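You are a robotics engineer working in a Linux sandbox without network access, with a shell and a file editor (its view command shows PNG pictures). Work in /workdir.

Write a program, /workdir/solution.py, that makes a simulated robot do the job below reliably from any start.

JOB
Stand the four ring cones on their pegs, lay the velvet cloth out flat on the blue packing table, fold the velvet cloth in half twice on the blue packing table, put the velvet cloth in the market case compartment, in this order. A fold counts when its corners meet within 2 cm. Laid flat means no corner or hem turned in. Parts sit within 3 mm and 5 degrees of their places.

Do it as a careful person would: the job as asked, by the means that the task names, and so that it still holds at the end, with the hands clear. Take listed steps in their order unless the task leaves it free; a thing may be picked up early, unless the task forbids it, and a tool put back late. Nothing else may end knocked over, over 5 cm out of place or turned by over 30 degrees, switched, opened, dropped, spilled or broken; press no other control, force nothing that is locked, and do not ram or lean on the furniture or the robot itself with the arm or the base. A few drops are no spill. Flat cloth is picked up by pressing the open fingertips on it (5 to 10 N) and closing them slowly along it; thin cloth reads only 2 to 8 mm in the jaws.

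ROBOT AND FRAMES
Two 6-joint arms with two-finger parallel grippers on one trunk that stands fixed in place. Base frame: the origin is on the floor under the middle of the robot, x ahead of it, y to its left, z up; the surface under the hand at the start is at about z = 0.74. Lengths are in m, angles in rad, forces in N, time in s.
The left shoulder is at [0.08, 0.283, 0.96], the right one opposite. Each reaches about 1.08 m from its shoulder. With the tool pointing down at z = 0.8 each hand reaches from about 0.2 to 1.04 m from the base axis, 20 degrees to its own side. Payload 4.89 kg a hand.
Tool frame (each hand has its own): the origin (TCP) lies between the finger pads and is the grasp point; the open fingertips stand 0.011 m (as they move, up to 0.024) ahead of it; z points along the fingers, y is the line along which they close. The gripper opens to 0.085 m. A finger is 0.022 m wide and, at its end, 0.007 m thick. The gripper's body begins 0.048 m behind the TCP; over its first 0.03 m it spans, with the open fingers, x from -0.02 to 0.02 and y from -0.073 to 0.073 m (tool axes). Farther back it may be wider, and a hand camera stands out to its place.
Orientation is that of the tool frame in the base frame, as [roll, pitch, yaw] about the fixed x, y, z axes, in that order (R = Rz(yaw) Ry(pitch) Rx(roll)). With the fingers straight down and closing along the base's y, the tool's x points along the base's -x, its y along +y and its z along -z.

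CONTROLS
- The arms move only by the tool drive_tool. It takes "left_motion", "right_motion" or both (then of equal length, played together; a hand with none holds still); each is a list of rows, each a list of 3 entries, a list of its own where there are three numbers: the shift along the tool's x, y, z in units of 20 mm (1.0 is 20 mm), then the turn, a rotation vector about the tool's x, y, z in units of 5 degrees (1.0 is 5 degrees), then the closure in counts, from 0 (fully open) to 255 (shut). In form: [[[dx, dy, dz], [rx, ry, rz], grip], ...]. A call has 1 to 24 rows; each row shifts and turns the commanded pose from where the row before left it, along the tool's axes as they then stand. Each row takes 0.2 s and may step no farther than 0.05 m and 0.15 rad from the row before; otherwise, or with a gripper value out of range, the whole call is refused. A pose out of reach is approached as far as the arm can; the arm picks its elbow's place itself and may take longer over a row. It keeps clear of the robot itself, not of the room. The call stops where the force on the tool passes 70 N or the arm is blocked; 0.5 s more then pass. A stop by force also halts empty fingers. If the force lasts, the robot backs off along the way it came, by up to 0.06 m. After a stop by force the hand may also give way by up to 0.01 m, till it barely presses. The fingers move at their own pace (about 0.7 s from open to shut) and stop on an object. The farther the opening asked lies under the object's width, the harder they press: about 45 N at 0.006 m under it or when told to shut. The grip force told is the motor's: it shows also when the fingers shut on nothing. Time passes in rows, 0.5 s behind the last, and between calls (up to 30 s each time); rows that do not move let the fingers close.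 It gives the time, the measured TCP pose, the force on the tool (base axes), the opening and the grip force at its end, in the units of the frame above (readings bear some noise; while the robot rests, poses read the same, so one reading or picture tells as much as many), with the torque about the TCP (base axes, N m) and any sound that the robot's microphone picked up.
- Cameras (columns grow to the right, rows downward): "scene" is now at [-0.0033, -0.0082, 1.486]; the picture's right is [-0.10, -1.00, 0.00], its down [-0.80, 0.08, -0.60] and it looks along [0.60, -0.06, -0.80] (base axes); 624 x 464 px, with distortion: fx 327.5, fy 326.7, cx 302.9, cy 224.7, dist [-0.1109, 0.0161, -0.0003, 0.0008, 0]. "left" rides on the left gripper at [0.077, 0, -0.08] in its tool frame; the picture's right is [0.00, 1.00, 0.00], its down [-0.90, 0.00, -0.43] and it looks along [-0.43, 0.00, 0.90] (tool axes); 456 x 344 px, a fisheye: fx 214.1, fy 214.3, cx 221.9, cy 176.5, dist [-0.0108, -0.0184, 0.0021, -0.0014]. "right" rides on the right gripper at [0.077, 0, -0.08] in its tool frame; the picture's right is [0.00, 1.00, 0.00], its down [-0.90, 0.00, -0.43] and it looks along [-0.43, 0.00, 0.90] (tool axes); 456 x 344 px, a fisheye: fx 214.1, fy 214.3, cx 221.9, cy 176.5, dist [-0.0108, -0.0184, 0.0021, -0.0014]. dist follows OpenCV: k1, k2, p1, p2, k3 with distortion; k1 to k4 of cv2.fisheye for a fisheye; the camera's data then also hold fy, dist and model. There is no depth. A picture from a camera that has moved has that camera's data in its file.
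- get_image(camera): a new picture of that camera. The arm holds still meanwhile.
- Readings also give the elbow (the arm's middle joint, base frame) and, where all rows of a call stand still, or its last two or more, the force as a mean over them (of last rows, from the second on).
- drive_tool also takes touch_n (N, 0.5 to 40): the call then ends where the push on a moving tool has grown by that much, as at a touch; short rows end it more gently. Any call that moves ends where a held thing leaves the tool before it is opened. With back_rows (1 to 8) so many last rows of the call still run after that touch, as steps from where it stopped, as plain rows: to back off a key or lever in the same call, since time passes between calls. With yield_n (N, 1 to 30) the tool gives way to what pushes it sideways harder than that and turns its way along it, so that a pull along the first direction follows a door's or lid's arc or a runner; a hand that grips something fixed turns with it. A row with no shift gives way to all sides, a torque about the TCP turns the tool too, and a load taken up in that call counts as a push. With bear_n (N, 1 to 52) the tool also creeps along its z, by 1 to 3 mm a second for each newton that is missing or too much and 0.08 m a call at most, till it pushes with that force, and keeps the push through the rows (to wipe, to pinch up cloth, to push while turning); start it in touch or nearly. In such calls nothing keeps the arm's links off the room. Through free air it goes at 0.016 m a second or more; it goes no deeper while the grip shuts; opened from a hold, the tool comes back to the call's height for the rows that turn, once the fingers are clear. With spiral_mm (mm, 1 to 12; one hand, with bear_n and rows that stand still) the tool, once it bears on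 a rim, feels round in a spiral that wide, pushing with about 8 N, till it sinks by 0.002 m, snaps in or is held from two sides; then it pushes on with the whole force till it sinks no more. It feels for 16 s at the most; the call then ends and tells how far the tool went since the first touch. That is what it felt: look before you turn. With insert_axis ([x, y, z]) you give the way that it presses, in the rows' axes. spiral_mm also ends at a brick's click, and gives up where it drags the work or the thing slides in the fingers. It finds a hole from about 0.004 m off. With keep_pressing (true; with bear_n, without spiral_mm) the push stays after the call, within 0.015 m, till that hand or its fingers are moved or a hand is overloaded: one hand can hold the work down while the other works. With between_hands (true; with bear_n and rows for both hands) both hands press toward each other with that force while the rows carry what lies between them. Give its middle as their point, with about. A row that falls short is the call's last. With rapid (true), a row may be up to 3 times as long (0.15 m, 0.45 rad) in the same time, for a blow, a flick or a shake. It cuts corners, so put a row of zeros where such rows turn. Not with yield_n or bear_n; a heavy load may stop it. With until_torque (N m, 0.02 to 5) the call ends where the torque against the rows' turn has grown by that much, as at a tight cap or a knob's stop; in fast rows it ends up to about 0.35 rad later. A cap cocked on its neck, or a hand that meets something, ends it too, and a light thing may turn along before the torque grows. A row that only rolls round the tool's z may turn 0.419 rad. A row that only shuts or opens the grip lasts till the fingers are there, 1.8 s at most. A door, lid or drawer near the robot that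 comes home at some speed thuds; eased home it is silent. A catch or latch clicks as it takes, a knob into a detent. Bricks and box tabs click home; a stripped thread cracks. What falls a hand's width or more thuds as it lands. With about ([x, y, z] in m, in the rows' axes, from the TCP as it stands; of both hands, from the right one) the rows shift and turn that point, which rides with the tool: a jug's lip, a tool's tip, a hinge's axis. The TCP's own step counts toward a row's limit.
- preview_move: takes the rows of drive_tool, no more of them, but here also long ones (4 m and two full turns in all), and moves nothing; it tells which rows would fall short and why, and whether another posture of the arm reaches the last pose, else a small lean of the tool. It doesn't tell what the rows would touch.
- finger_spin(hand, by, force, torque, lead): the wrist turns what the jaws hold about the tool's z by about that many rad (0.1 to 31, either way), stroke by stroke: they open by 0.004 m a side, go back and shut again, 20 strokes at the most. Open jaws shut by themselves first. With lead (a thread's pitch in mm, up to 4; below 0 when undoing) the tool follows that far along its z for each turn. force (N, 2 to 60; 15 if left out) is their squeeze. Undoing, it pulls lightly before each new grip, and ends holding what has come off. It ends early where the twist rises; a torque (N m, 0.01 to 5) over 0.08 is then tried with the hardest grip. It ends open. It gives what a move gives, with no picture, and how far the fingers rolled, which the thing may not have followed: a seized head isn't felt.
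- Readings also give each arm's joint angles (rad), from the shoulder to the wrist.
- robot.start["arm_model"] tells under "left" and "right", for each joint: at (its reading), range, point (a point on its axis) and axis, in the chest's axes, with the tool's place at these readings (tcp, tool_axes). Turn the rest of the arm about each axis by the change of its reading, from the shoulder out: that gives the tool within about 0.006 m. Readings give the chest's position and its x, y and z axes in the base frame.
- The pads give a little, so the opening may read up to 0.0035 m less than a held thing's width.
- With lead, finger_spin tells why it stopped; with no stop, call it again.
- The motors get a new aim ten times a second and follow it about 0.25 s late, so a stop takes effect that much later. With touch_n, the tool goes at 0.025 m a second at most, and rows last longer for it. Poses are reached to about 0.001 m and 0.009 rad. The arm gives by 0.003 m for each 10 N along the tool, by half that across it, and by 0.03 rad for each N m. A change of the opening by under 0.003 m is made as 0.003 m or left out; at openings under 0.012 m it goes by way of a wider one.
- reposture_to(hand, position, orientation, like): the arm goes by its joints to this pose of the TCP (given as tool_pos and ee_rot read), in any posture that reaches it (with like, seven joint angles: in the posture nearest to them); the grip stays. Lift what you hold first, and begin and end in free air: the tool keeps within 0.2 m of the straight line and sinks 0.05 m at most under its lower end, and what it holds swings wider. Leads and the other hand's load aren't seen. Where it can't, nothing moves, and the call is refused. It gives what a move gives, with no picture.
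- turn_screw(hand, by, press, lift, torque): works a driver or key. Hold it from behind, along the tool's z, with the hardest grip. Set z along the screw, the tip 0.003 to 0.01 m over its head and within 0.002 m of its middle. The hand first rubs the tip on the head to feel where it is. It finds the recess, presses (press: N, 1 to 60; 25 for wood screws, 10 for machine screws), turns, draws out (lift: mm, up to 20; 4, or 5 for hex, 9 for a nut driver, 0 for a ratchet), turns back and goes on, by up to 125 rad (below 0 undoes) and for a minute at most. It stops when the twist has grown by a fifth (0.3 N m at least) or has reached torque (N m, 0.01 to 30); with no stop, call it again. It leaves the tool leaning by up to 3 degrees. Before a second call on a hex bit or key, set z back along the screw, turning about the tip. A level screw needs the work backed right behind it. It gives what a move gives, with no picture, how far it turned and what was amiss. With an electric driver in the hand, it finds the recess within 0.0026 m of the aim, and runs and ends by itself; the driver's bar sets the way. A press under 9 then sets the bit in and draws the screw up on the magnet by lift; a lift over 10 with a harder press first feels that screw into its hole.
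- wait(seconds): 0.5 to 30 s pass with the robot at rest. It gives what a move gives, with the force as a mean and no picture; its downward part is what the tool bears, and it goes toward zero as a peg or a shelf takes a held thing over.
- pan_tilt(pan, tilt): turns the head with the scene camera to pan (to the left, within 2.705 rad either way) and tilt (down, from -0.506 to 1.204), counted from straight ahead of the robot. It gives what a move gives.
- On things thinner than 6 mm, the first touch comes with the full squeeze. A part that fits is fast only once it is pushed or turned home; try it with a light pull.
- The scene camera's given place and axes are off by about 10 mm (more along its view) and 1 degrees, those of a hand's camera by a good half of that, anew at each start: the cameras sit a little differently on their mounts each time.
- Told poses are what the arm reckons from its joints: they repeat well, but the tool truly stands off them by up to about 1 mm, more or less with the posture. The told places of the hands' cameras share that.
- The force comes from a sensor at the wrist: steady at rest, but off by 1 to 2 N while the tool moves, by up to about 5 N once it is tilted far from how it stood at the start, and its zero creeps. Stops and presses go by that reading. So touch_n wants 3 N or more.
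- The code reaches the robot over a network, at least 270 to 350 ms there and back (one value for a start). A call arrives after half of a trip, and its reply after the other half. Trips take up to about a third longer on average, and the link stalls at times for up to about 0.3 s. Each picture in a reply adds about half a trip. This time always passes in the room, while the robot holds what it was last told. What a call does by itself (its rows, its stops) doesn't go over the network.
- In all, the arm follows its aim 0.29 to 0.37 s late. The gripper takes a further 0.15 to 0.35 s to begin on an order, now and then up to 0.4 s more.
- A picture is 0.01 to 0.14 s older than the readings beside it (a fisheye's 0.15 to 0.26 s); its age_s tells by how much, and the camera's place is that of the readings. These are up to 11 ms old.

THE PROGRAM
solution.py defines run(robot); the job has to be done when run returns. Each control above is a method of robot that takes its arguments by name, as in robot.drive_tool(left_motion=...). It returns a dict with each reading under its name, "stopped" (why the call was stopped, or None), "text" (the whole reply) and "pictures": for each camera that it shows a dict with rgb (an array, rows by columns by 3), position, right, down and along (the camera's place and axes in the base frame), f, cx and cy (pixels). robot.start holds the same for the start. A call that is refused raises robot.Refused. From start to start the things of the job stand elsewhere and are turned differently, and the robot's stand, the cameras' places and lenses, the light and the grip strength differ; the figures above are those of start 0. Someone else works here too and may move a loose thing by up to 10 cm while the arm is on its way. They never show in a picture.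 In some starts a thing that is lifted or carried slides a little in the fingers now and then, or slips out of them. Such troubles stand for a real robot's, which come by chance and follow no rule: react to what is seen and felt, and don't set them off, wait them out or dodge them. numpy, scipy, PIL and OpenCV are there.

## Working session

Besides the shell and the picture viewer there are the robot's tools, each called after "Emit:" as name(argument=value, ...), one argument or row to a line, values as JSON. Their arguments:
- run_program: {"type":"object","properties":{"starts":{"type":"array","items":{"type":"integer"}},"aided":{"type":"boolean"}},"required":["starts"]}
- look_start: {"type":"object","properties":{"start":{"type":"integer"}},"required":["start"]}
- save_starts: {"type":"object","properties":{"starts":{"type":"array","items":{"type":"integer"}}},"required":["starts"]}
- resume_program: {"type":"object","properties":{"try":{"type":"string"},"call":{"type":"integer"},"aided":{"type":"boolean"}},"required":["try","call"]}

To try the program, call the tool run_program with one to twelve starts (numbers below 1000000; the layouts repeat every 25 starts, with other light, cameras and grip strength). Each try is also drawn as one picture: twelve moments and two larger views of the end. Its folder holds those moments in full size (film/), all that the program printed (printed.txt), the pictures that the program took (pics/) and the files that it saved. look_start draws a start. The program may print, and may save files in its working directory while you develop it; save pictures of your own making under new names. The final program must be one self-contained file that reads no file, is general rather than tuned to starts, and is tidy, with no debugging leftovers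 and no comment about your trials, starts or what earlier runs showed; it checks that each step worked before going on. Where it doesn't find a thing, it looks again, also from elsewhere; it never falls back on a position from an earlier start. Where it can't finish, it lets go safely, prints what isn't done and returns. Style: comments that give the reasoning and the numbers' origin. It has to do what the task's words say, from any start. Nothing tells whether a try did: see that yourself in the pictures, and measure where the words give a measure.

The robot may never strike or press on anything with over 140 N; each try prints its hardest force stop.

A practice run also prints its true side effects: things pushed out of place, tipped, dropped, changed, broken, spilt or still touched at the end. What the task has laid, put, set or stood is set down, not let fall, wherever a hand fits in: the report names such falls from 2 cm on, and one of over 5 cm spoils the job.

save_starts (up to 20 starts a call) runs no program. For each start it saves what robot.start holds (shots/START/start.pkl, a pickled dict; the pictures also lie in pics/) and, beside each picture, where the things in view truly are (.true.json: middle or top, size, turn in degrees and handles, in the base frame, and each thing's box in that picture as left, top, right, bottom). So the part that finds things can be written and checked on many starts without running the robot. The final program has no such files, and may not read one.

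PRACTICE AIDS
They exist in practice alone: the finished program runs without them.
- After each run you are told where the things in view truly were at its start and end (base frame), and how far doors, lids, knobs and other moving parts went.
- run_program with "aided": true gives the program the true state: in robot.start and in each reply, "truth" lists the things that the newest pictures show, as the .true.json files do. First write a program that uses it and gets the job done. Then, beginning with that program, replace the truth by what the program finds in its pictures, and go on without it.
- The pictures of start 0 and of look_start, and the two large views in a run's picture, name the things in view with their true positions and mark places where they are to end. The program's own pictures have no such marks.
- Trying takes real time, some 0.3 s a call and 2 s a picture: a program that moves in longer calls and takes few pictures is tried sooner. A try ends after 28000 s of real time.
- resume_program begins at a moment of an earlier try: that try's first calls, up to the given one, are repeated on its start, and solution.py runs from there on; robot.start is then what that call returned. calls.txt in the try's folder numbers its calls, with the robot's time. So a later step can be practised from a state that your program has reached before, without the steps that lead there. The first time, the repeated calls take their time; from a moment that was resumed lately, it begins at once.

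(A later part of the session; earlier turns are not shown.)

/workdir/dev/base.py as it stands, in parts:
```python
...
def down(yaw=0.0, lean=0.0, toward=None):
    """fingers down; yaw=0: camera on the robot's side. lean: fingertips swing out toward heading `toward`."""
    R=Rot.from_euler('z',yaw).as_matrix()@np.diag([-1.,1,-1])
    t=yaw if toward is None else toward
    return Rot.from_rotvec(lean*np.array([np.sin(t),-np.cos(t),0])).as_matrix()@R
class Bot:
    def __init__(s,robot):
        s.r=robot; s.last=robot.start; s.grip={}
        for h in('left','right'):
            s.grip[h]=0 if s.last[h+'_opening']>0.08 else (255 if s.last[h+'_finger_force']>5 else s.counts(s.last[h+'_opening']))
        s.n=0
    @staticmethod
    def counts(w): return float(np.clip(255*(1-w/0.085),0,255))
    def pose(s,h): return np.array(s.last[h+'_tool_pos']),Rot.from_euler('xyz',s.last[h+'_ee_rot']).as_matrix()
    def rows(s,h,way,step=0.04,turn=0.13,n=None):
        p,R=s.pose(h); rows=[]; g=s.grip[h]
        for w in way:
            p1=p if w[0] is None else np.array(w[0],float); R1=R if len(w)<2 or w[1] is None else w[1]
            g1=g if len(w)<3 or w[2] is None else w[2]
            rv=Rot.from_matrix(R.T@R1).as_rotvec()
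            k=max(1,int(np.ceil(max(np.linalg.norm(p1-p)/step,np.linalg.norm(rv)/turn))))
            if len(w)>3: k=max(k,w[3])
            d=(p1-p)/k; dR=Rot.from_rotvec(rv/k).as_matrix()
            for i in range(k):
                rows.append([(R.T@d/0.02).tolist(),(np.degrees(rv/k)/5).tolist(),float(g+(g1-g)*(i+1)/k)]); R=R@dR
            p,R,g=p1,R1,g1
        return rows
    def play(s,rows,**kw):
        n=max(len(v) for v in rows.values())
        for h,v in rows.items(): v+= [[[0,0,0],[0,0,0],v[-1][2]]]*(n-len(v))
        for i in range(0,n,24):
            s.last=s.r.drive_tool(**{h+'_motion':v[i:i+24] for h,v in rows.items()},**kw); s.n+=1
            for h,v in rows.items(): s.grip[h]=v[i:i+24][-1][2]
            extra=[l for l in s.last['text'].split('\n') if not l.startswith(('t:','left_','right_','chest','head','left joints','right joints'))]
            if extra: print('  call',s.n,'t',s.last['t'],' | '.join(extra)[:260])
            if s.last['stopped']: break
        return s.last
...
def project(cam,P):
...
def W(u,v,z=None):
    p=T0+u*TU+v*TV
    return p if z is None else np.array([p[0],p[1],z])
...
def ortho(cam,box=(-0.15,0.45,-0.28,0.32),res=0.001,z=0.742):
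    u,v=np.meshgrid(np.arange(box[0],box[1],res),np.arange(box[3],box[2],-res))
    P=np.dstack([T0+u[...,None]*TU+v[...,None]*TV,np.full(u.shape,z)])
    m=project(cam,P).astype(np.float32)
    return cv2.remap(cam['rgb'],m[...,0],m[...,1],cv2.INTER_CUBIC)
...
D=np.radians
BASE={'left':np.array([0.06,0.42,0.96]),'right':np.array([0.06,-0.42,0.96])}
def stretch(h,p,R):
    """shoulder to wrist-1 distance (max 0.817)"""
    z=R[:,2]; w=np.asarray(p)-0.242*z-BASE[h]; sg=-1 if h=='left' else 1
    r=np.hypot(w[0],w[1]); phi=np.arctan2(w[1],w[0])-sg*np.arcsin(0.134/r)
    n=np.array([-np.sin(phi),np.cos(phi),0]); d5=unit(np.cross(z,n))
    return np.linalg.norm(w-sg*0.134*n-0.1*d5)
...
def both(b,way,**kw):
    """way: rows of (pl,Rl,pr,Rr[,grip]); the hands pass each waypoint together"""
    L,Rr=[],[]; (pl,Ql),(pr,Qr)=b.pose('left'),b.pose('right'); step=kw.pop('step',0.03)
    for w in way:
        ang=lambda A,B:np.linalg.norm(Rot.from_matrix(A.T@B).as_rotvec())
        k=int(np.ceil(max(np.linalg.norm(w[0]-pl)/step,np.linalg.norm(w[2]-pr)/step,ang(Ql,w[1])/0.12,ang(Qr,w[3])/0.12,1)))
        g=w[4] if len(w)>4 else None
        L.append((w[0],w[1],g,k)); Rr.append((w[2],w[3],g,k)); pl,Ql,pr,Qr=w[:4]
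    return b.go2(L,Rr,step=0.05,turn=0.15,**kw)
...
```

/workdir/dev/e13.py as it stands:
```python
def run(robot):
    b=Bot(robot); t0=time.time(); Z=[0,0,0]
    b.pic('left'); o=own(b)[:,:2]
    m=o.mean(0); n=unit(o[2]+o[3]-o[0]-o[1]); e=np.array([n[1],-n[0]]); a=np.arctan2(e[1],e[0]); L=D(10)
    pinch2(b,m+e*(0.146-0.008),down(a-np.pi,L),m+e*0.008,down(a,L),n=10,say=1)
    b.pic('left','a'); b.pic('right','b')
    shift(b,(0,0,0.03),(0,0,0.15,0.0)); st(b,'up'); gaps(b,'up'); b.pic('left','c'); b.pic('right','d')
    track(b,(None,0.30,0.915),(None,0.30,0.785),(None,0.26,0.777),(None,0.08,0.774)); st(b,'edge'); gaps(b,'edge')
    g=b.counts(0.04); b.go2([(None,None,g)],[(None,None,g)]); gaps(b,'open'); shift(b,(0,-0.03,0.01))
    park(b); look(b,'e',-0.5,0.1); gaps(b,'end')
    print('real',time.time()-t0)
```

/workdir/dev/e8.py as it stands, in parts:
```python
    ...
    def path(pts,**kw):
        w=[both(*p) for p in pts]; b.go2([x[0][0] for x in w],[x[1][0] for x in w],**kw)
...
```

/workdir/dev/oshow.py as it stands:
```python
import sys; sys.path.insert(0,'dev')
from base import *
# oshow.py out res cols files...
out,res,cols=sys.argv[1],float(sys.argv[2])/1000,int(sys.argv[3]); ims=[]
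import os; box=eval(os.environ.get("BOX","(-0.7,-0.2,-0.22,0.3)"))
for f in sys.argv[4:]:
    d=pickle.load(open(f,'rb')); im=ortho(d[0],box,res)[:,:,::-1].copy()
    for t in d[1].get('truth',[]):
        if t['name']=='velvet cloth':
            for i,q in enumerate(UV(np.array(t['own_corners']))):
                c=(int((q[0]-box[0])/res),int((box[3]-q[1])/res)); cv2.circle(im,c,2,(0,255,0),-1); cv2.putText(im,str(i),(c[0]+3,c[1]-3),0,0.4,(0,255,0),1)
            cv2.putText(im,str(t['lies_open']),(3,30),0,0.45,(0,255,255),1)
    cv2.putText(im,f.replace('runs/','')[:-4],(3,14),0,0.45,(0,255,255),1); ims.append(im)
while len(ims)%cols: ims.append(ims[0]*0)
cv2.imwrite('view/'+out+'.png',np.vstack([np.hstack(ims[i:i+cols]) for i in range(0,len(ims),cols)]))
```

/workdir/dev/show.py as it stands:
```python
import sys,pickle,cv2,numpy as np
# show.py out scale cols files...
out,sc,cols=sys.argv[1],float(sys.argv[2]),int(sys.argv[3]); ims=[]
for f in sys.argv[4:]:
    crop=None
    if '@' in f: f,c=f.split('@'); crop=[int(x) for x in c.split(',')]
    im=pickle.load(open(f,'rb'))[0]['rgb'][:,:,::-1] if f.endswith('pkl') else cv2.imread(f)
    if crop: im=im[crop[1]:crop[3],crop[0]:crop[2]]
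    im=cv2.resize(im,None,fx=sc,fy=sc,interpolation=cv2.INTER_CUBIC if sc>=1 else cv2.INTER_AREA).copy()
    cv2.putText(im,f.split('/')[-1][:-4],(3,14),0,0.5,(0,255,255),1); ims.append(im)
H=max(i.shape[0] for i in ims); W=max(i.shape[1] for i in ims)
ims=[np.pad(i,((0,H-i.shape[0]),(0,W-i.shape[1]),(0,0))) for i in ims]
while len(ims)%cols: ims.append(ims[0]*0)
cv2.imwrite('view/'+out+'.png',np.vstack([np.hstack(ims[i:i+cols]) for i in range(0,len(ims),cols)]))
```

```bash
cd /workdir; python3 - <<'E'
import pickle
d=pickle.load(open('shots/0/start.pkl','rb'))
import pprint
for h in('left','right'):
    m=d['arm_model'][h]
    print(h,type(m))
    pprint.pprint(m,width=200,compact=True)
print([k for k in d]); print(d["left joints allow a turn about the tool's z of"] if "left joints allow a turn about the tool's z of" in d else '')
print(d['text'][-900:])
E
```

```text
left <class 'dict'>
{'at': [-0.14416, -0.10612, 0.0, 2.01044, 1.90363, 1.57045, -0.14364],
 'axis': [[0.0, 0.0, -1.0], [-0.1436, 0.9896, 0.0], [0.0, 0.0, 0.0], [-0.1436, 0.9896, 0.0], [0.1436, -0.9896, 0.0], [0.9896, 0.1436, -0.0007], [0.0006, 0.0005, 1.0]],
 'point': [[0.06, 0.42, 0.0], [0.0798, 0.2834, 0.0], [0.0798, 0.2834, 0.0], [0.0165, 0.4066, 0.4226], [0.383, 0.4598, 0.2943], [0.4013, 0.3341, 0.2943], [0.5001, 0.3484, 0.1942]],
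 'range': [[-2.96706, 2.96706], [-1.65806, 1.95477], [0.0, 0.0], [0.03491, 2.86234], [-1.15192, 4.76475], [-2.96706, 2.96706], [-3.05433, 3.05433]],
 'slides': [False, False, False, False, False, False, False],
 'tcp': [0.5001, 0.3484, 0.0521],
 'tool_axes': [[-1.0, -0.0006, 0.0006], [-0.0006, 1.0, -0.0005], [-0.0006, -0.0005, -1.0]]}
right <class 'dict'>
{'at': [0.33702, 0.37176, 0.0, 1.53449, 1.9073, 1.57132, 0.33598],
 'axis': [[0.0, 0.0, 1.0], [-0.3307, 0.9437, 0.0], [0.0, 0.0, 0.0], [-0.3307, 0.9437, 0.0], [0.3307, -0.9437, 0.0], [-0.9437, -0.3307, -0.001], [0.0011, -0.0001, -1.0]],
 'point': [[0.06, -0.42, 0.0], [0.0144, -0.2898, 0.0], [0.0144, -0.2898, 0.0], [0.2034, -0.3623, 0.396], [0.5527, -0.2399, 0.2669], [0.5107, -0.1201, 0.2669], [0.6052, -0.087, 0.167]],
 'range': [[-2.96706, 2.96706], [-1.65806, 1.95477], [0.0, 0.0], [0.03491, 2.86234], [-1.15192, 4.76475], [-2.96706, 2.96706], [-3.05433, 3.05433]],
 'slides': [False, False, False, False, False, False, False],
 'tcp': [0.6054, -0.087, 0.025],
 'tool_axes': [[-1.0, -0.0011, -0.0011], [-0.0011, 1.0, -0.0001], [0.0011, -0.0001, -1.0]]}
['stopped', 'text', 't', 'left_tool_pos', 'left_ee_rot', 'left_ft_force', 'left_wrist_torque', 'left_opening', 'left_finger_force', 'left_joint angles', 'left_elbow', 'right_tool_pos', 'right_ee_rot', 'right_ft_force', 'right_wrist_torque', 'right_opening', 'right_finger_force', 'right_joint angles', 'right_elbow', 'chest position', 'chest axes', 'head pan, tilt', 'pictures', 'arm_model']

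t: 0.0
left_tool_pos: [0.5, 0.3483, 1.0122]
left_ee_rot: [-3.141, 0.0, -3.142]
left_ft_force: [0.0, 0.0, 0.0]
left_wrist_torque: [0.0, 0.0, 0.0]
left_opening: 0.0853
left_finger_force: 0.0
left_joint angles: [-0.145, -0.106, 0.0, 2.011, 1.904, 1.571, -0.143]
left_elbow: [0.016, 0.407, 1.383]
right_tool_pos: [0.6055, -0.087, 0.985]
right_ee_rot: [-3.141, 0.002, -3.14]
right_ft_force: [0.0, 0.0, 0.0]
right_wrist_torque: [0.0, 0.0, 0.0]
right_opening: 0.0853
right_finger_force: 0.1
right_joint angles: [0.337, 0.372, 0.0, 1.534, 1.908, 1.571, 0.335]
right_elbow: [0.203, -0.3619, 1.356]
chest position: [-0.0, 0.0, 0.9601]
chest axes: [[1.0, 0.0, 0.0], [0.0, 1.0, 0.0], [0.0, 0.0, 1.0]]
head pan, tilt: [-0.099, 0.927]
```

```bash
cd /workdir; python3 - <<'E'
s=open('dev/base.py').read()
old=s[s.index("            rv=Rot.from_matrix(R.T@R1).as_rotvec()\n"):s.index("            p,R,g=p1,R1,g1")]
new='''            a0,a1=parts(h,p,R),parts(h,p1,R1)
            k=max(1,int(np.ceil(max(np.linalg.norm(p1-p)/step,np.linalg.norm(a1-a0)/turn))))
            if len(w)>3: k=max(k,w[3])
            d=(p1-p)/k
            for i in range(k):
                Rn=whole(a0+(a1-a0)*(i+1)/k)
                rows.append([(R.T@d/0.02).tolist(),(np.degrees(Rot.from_matrix(R.T@Rn).as_rotvec())/5).tolist(),float(g+(g1-g)*(i+1)/k)]); R=Rn
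'''
s=s.replace(old,new)
s=s.replace("class Bot:",'''def parts(h,p,R):
    ax=np.cross([0,0,-1],R[:,2]); n=np.linalg.norm(ax); t=ax/max(n,1e-9)*np.arctan2(n,-R[2,2])
    Q=Rot.from_rotvec(-t).as_matrix()@R; yaw=np.arctan2(-Q[1,0],-Q[0,0])
    w=np.asarray(p)-0.242*R[:,2]-BASE[h]; phi=np.arctan2(w[1],w[0])+(1 if h=='left' else -1)*np.arcsin(min(1,0.134/np.hypot(w[0],w[1])))
    return np.array([t[0],t[1],phi+(yaw-phi+np.pi)%(2*np.pi)-np.pi])
def whole(a): return Rot.from_rotvec([a[0],a[1],0]).as_matrix()@down(a[2])
class Bot:''')
s=s.replace("            if s.last['stopped']: break","            if 'out of reach' in s.last['text']: raise RuntimeError('short')\n            if s.last['stopped']: break")
s=s.replace("ang=lambda A,B:np.linalg.norm(Rot.from_matrix(A.T@B).as_rotvec())","ang=lambda h,p,A,q,B:np.linalg.norm(parts(h,p,A)-parts(h,q,B))").replace("ang(Ql,w[1])/0.12,ang(Qr,w[3])/0.12","ang('left',pl,Ql,w[0],w[1])/0.13,ang('right',pr,Qr,w[2],w[3])/0.13")
s=s.replace("np.arcsin(0.134/r)","np.arcsin(min(1,0.134/r))")
open('dev/base.py','w').write(s)
E
cat dev/base.py dev/e13.py > solution.py; python3 -m py_compile solution.py
```

```text
(no output)
```

Emit:
resume_program(
  try="runs/015_start5",
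  call=97,
  aided=true,
)

```text
start 5: the program ran to its end; ended at 301 s after 20 calls; force stops 0; side effects: none; picture: runs/017_start5/film.png
truly, at the start (base frame, m): market case middle [0.671, 0.18, 0.756], turned -135.0 degrees; ring cone middle [0.9, 0.088, 0.786], turned 141.0 degrees; ring cone middle [0.859, 0.038, 0.786], turned 141.0 degrees; ring cone middle [0.819, -0.012, 0.786], turned 141.0 degrees; ring cone middle [0.778, -0.061, 0.786], turned 141.0 degrees; velvet cloth middle [0.949, 0.301, 0.755], its own corners [[0.97, 0.364, 0.741], [0.883, 0.323, 0.741], [0.879, 0.163, 0.741], [1.029, 0.34, 0.741]], 35% lying open; blue packing table top [0.902, 0.23, 0.74], turned 135.0 degrees; market case compartment top [0.643, 0.152, 0.746], turned -135.0 degrees; grey cone board middle [0.839, 0.013, 0.743], turned -129.0 degrees
truly, at the end (base frame, m): market case middle [0.787, 0.274, 0.756], turned -135.0 degrees; ring cone middle [0.8, 0.398, 0.786], turned 91.0 degrees; ring cone middle [0.874, 0.325, 0.786], turned 102.0 degrees; ring cone middle [0.912, 0.289, 0.786], turned 91.0 degrees; velvet cloth middle [0.422, -0.057, 0.744], its own corners [[0.326, -0.049, 0.741], [0.33, -0.06, 0.741], [0.319, -0.053, 0.751], [0.321, -0.054, 0.745]], 27% lying open; blue packing table top [0.902, 0.23, 0.74], turned 135.0 degrees; market case compartment top [0.76, 0.246, 0.746], turned -135.0 degrees
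bear t 267.3 ([-0.481, 0.097], 0.764, [-2.4, 1.3, 8.6], 0.0496, 1.9) ([-0.597, 0.1], 0.765, [-1.2, -1.5, 6.1], 0.0499, 1.0)
bear moved [[0, 0], [-1, 1], [-1, -1], [1, -1]]
half t 272.4 ([-0.48, 0.097], 0.767, [0.5, -0.8, 6.9], 0.0109, 1.7) ([-0.597, 0.099], 0.768, [-0.3, -1.6, 10.9], 0.0099, 6.1)
pinched t 274.6 ([-0.48, 0.097], 0.767, [-0.4, -1.3, 5.9], 0.0031, 44.2) ([-0.597, 0.1], 0.768, [1.1, 0.3, 2.3], 0.0037, 44.4)
pinched moved [[8, 14], [8, 16], [6, -17], [6, -16]]
up t 278.3 ([-0.481, 0.097], 0.914, [0.0, 0.4, -0.8], 0.0031, 44.7) ([-0.598, 0.1], 0.915, [-1.4, 0.8, -1.0], 0.0037, 45.0)
up gaps [[1, 4, -7], [3, -1, -3], [-1, -4, -3], [0, -10, 1]] max 10 t 278.3
edge t 287.4 ([-0.479, 0.079], 0.773, [-1.8, 0.0, 1.1], 0.0031, 44.7) ([-0.597, 0.082], 0.776, [-1.1, 1.2, 4.6], 0.004, 44.8)
edge gaps [[6, 10, 0], [1, -3, -5], [7, 0, -4], [3, -13, -9]] max 16 t 287.4
open gaps [[5, 11, 0], [1, -2, -6], [7, 0, -4], [3, -13, -10]] max 16 t 290.4
e uv [[-0.605, 0.21], [-0.61, 0.199], [-0.612, 0.212], [-0.612, 0.21]] open 0.27 top 0.76 t 300.8
end gaps [[5, 11, 0], [1, -2, -6], [7, 0, -4], [3, -13, -10]] max 16 t 300.8
real 177.6741554737091
```

```bash
cd /workdir; python3 dev/show.py a 1.1 3 runs/017_start5/{a,b,c,d}.pkl; BOX="(-0.68,-0.42,0.02,0.28)" python3 dev/oshow.py b 0.69 1 runs/017_start5/e.pkl; python3 - <<'E'
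import cv2,numpy as np
a=cv2.imread('view/a.png'); b=cv2.imread('view/b.png'); h=min(b.shape[0],a.shape[0]//2)
a[a.shape[0]//2:a.shape[0]//2+h,510:510+b.shape[1]]=b[:h]
cv2.imwrite('view/a.png',((a/255)**0.6*255).astype(np.uint8))
E
```

```text
(no output)
```

View /workdir/view/a.png

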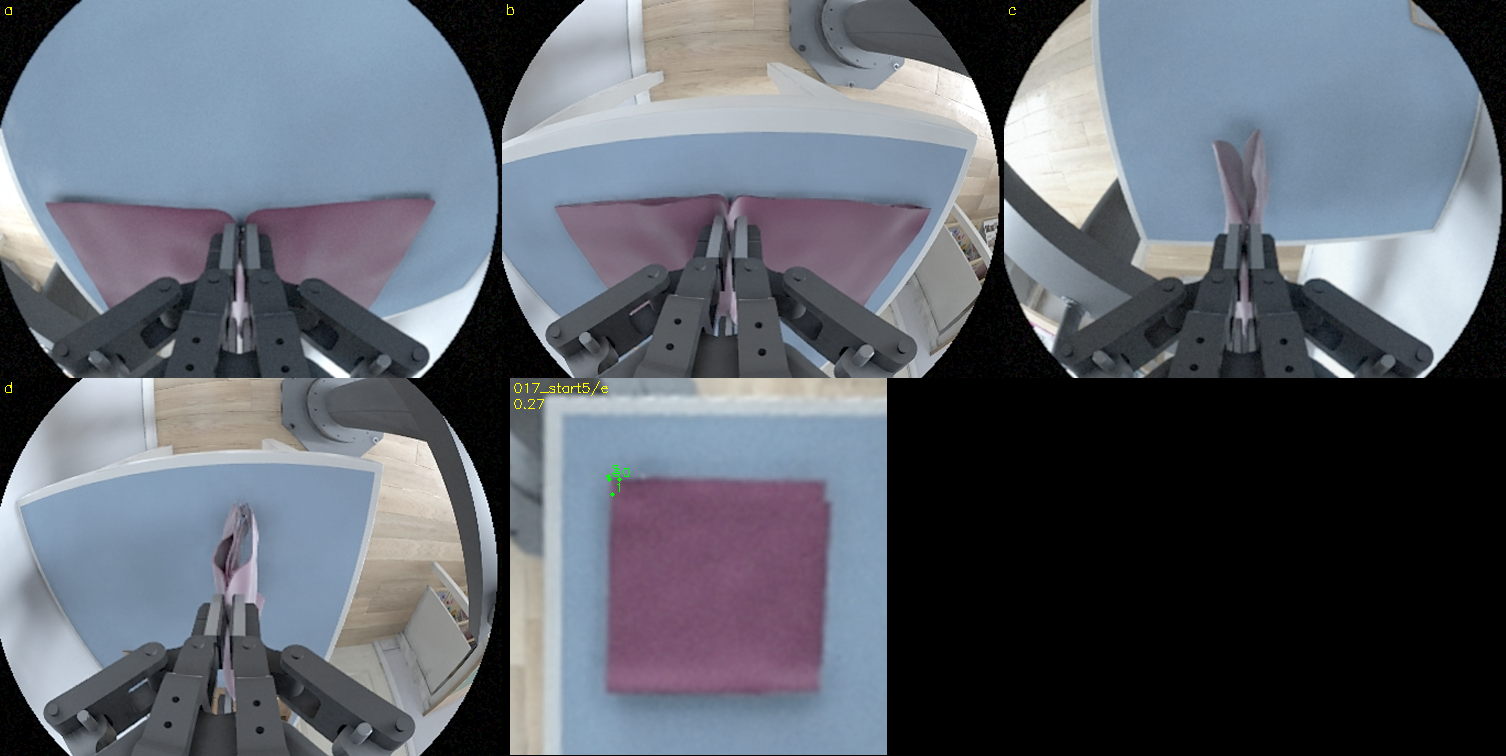

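```bash
cd /workdir
python3 dev/show.py a 0.82 4 runs/012_start1/{cal0,cal1,cal2,row,pre0,in0,in2,done}.pkl runs/012_start12/{cal1,row,pre1,in3}.pkl runs/012_start18/{cal2,pre3,in1,done}.pkl
```

```text
(no output)
```

View /workdir/view/a.png

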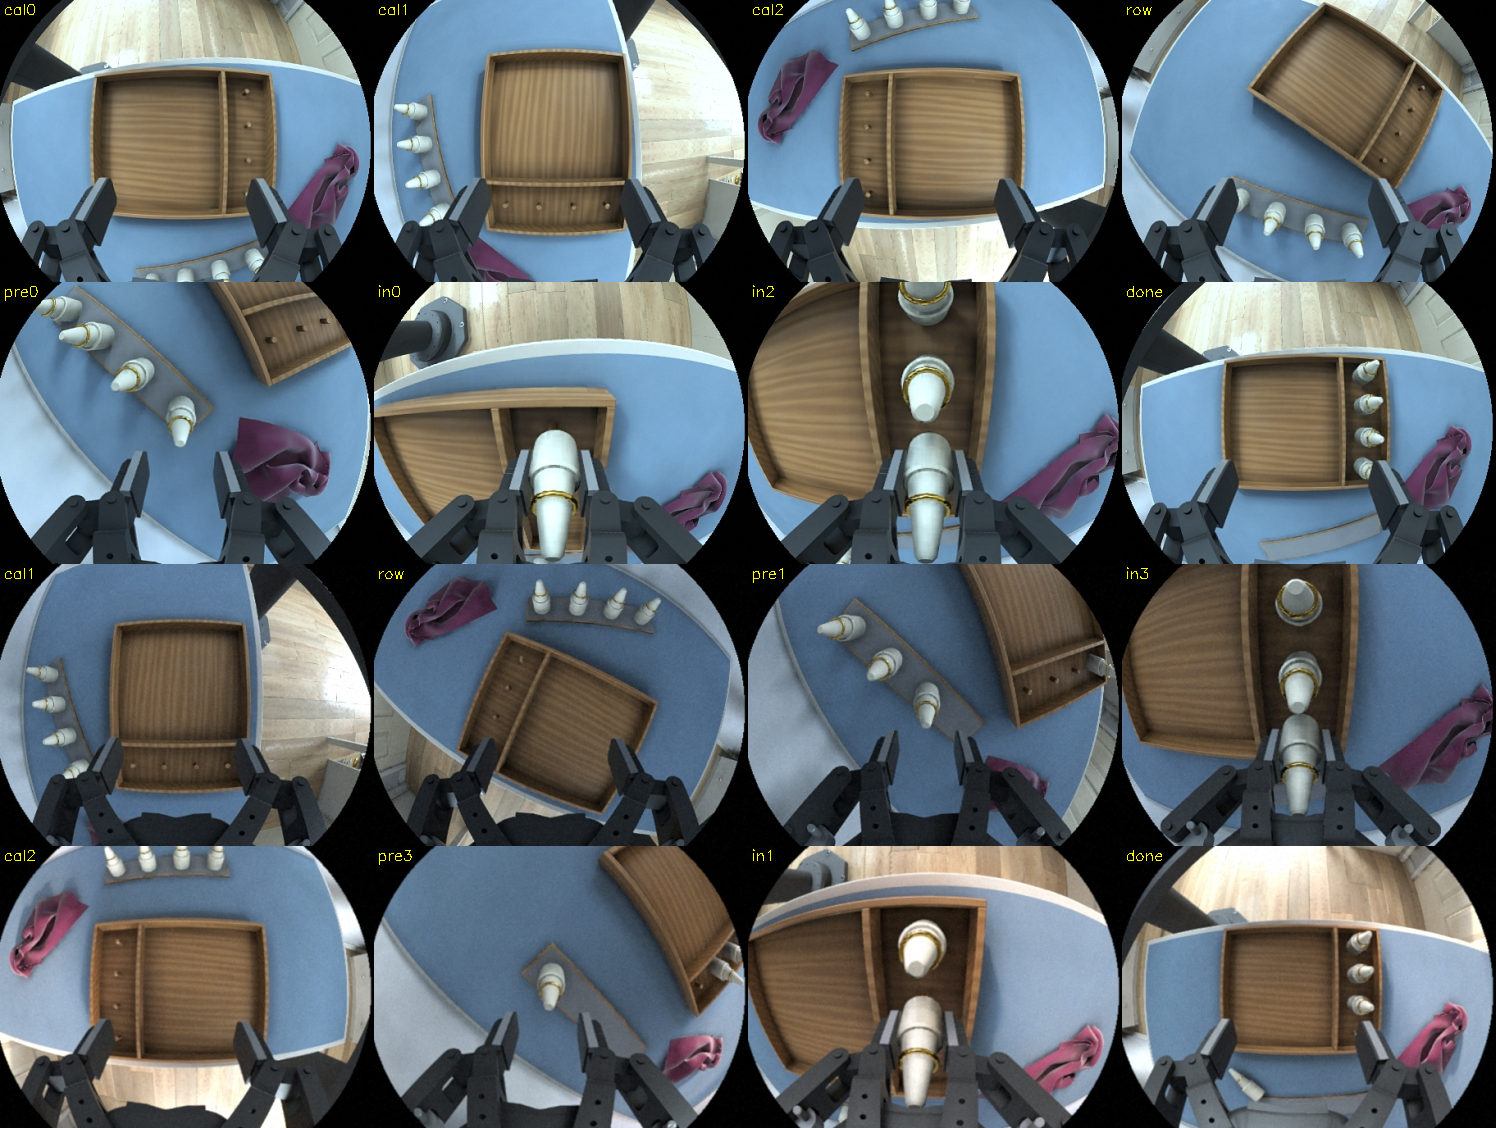

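```bash
cd /workdir; cat > dev/col.py <<'E'
import sys,glob; sys.path.insert(0,'dev')
from base import *
S={}
def samp(cam,P):
    m=project(cam,P); ok=(m[:,0]>5)&(m[:,0]<450)&(m[:,1]>5)&(m[:,1]<215)&(np.hypot(m[:,0]-cam['cx'],m[:,1]-cam['cy'])<205)
    m=m[ok].astype(int); return cv2.GaussianBlur(cam['rgb'],(0,0),0.8)[m[:,1],m[:,0]].astype(float)
for f in sorted(glob.glob('runs/012*/*.pkl')):
    cam,r,l=pickle.load(open(f,'rb'))
    if cam['model']!='fisheye' or '/in' in f: continue
    im=cv2.GaussianBlur(cam['rgb'],(0,0),1.5).astype(float)+2; L=np.log(im); bl=L[...,2]-L[...,0]
    ok=(im.mean(2)>40); t=np.percentile(bl[ok],92); ref=np.median(L[ok&(bl>t-0.15)],0)
    for t in r['truth']:
        n=t['name']; P=None
        if n=='ring cone' and t['tilt']==0: P=np.array(t['centre'])+np.array([[0,0,z] for z in(-0.025,-0.015,-0.005,0.025)])
        if n=='grey cone board':
            a=D(t['yaw']); P=np.array(t['centre'])+np.outer([-0.064,0,0.064],[np.cos(a),np.sin(a),0])
        if n=='market case compartment': P=np.array(t['top'])+np.random.uniform(-0.05,0.05,(6,3))*[1,1,0]
        if n=='velvet cloth' and t['lies_open']<0.36: P=np.array(t['centre'])+np.random.uniform(-0.03,0.03,(10,3))*[1,1,0]
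        if n=='blue packing table' and '/d.' not in f: P=np.array([W(u,v,0.74) for u in(-0.6,-0.5,0.05,0.25) for v in(0.2,-0.2)])
        if P is not None:
            c=samp(cam,P)
            if len(c): c=np.log(c+2)-ref; S.setdefault(n,[]).append(np.c_[c[:,0]-c[:,1],c[:,2]-c[:,1],c[:,1]])
    S.setdefault('ref',[]).append(np.array([[ref[0]-ref[1],ref[2]-ref[1],np.exp(ref[1])]]))
for n,v in S.items(): v=np.vstack(v); print(n,len(v)); print(np.percentile(v,[2,10,50,90,98],axis=0).T.round(2))
E
python3 dev/col.py; python3 - <<'E'
import sys; sys.path.insert(0,'/workdir/dev')
from base import *
# rectify a held cone onto its own axial plane
ims=[]
for f in ['012_start1/in0','012_start10/in0','012_start18/in0']:
    cam,r,l=pickle.load(open('/workdir/runs/'+f+'.pkl','rb'))
    ims.append(cv2.resize(cam['rgb'][150:344,160:290,::-1],None,fx=3.5,fy=3.5,interpolation=cv2.INTER_CUBIC))
cam,r,l=pickle.load(open('/workdir/runs/012_start18/d.pkl','rb'))
ims.append(cv2.resize(ortho(cam,(-0.41,-0.29,-0.13,0.0),0.0003,0.755)[:,:,::-1],None,fx=1,fy=1))
H=max(i.shape[0] for i in ims)
cv2.imwrite('/workdir/view/a.png',np.hstack([np.pad(i,((0,H-i.shape[0]),(0,0),(0,0))) for i in ims]))
E
```

```text
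blue packing table 94
[[-0.03 -0.02 -0.01  0.01  0.12]
 [-0.07 -0.01  0.    0.02  0.02]
 [-0.02  0.01  0.09  0.16  0.32]]
market case compartment 212
[[ 0.43  0.46  0.49  0.51  0.53]
 [-0.58 -0.56 -0.52 -0.47 -0.41]
 [-0.43 -0.37 -0.24 -0.1  -0.01]]
ref 60
[[ -0.33  -0.33  -0.27  -0.22  -0.22]
 [  0.16   0.17   0.22   0.24   0.25]
 [ 89.    92.8  115.   144.5  160.64]]
ring cone 474
[[ 0.18  0.2   0.22  0.28  0.34]
 [-0.57 -0.4  -0.25 -0.22 -0.2 ]
 [-0.22 -0.03  0.44  0.68  0.79]]
grey cone board 99
[[ 0.15  0.16  0.17  0.19  0.21]
 [-0.16 -0.15 -0.13 -0.12 -0.1 ]
 [-0.31 -0.25 -0.16 -0.08 -0.01]]
velvet cloth 102
[[ 0.39  0.44  0.65  0.88  0.95]
 [-0.07 -0.04  0.07  0.21  0.26]
 [-1.72 -1.38 -0.89 -0.3  -0.03]]
```

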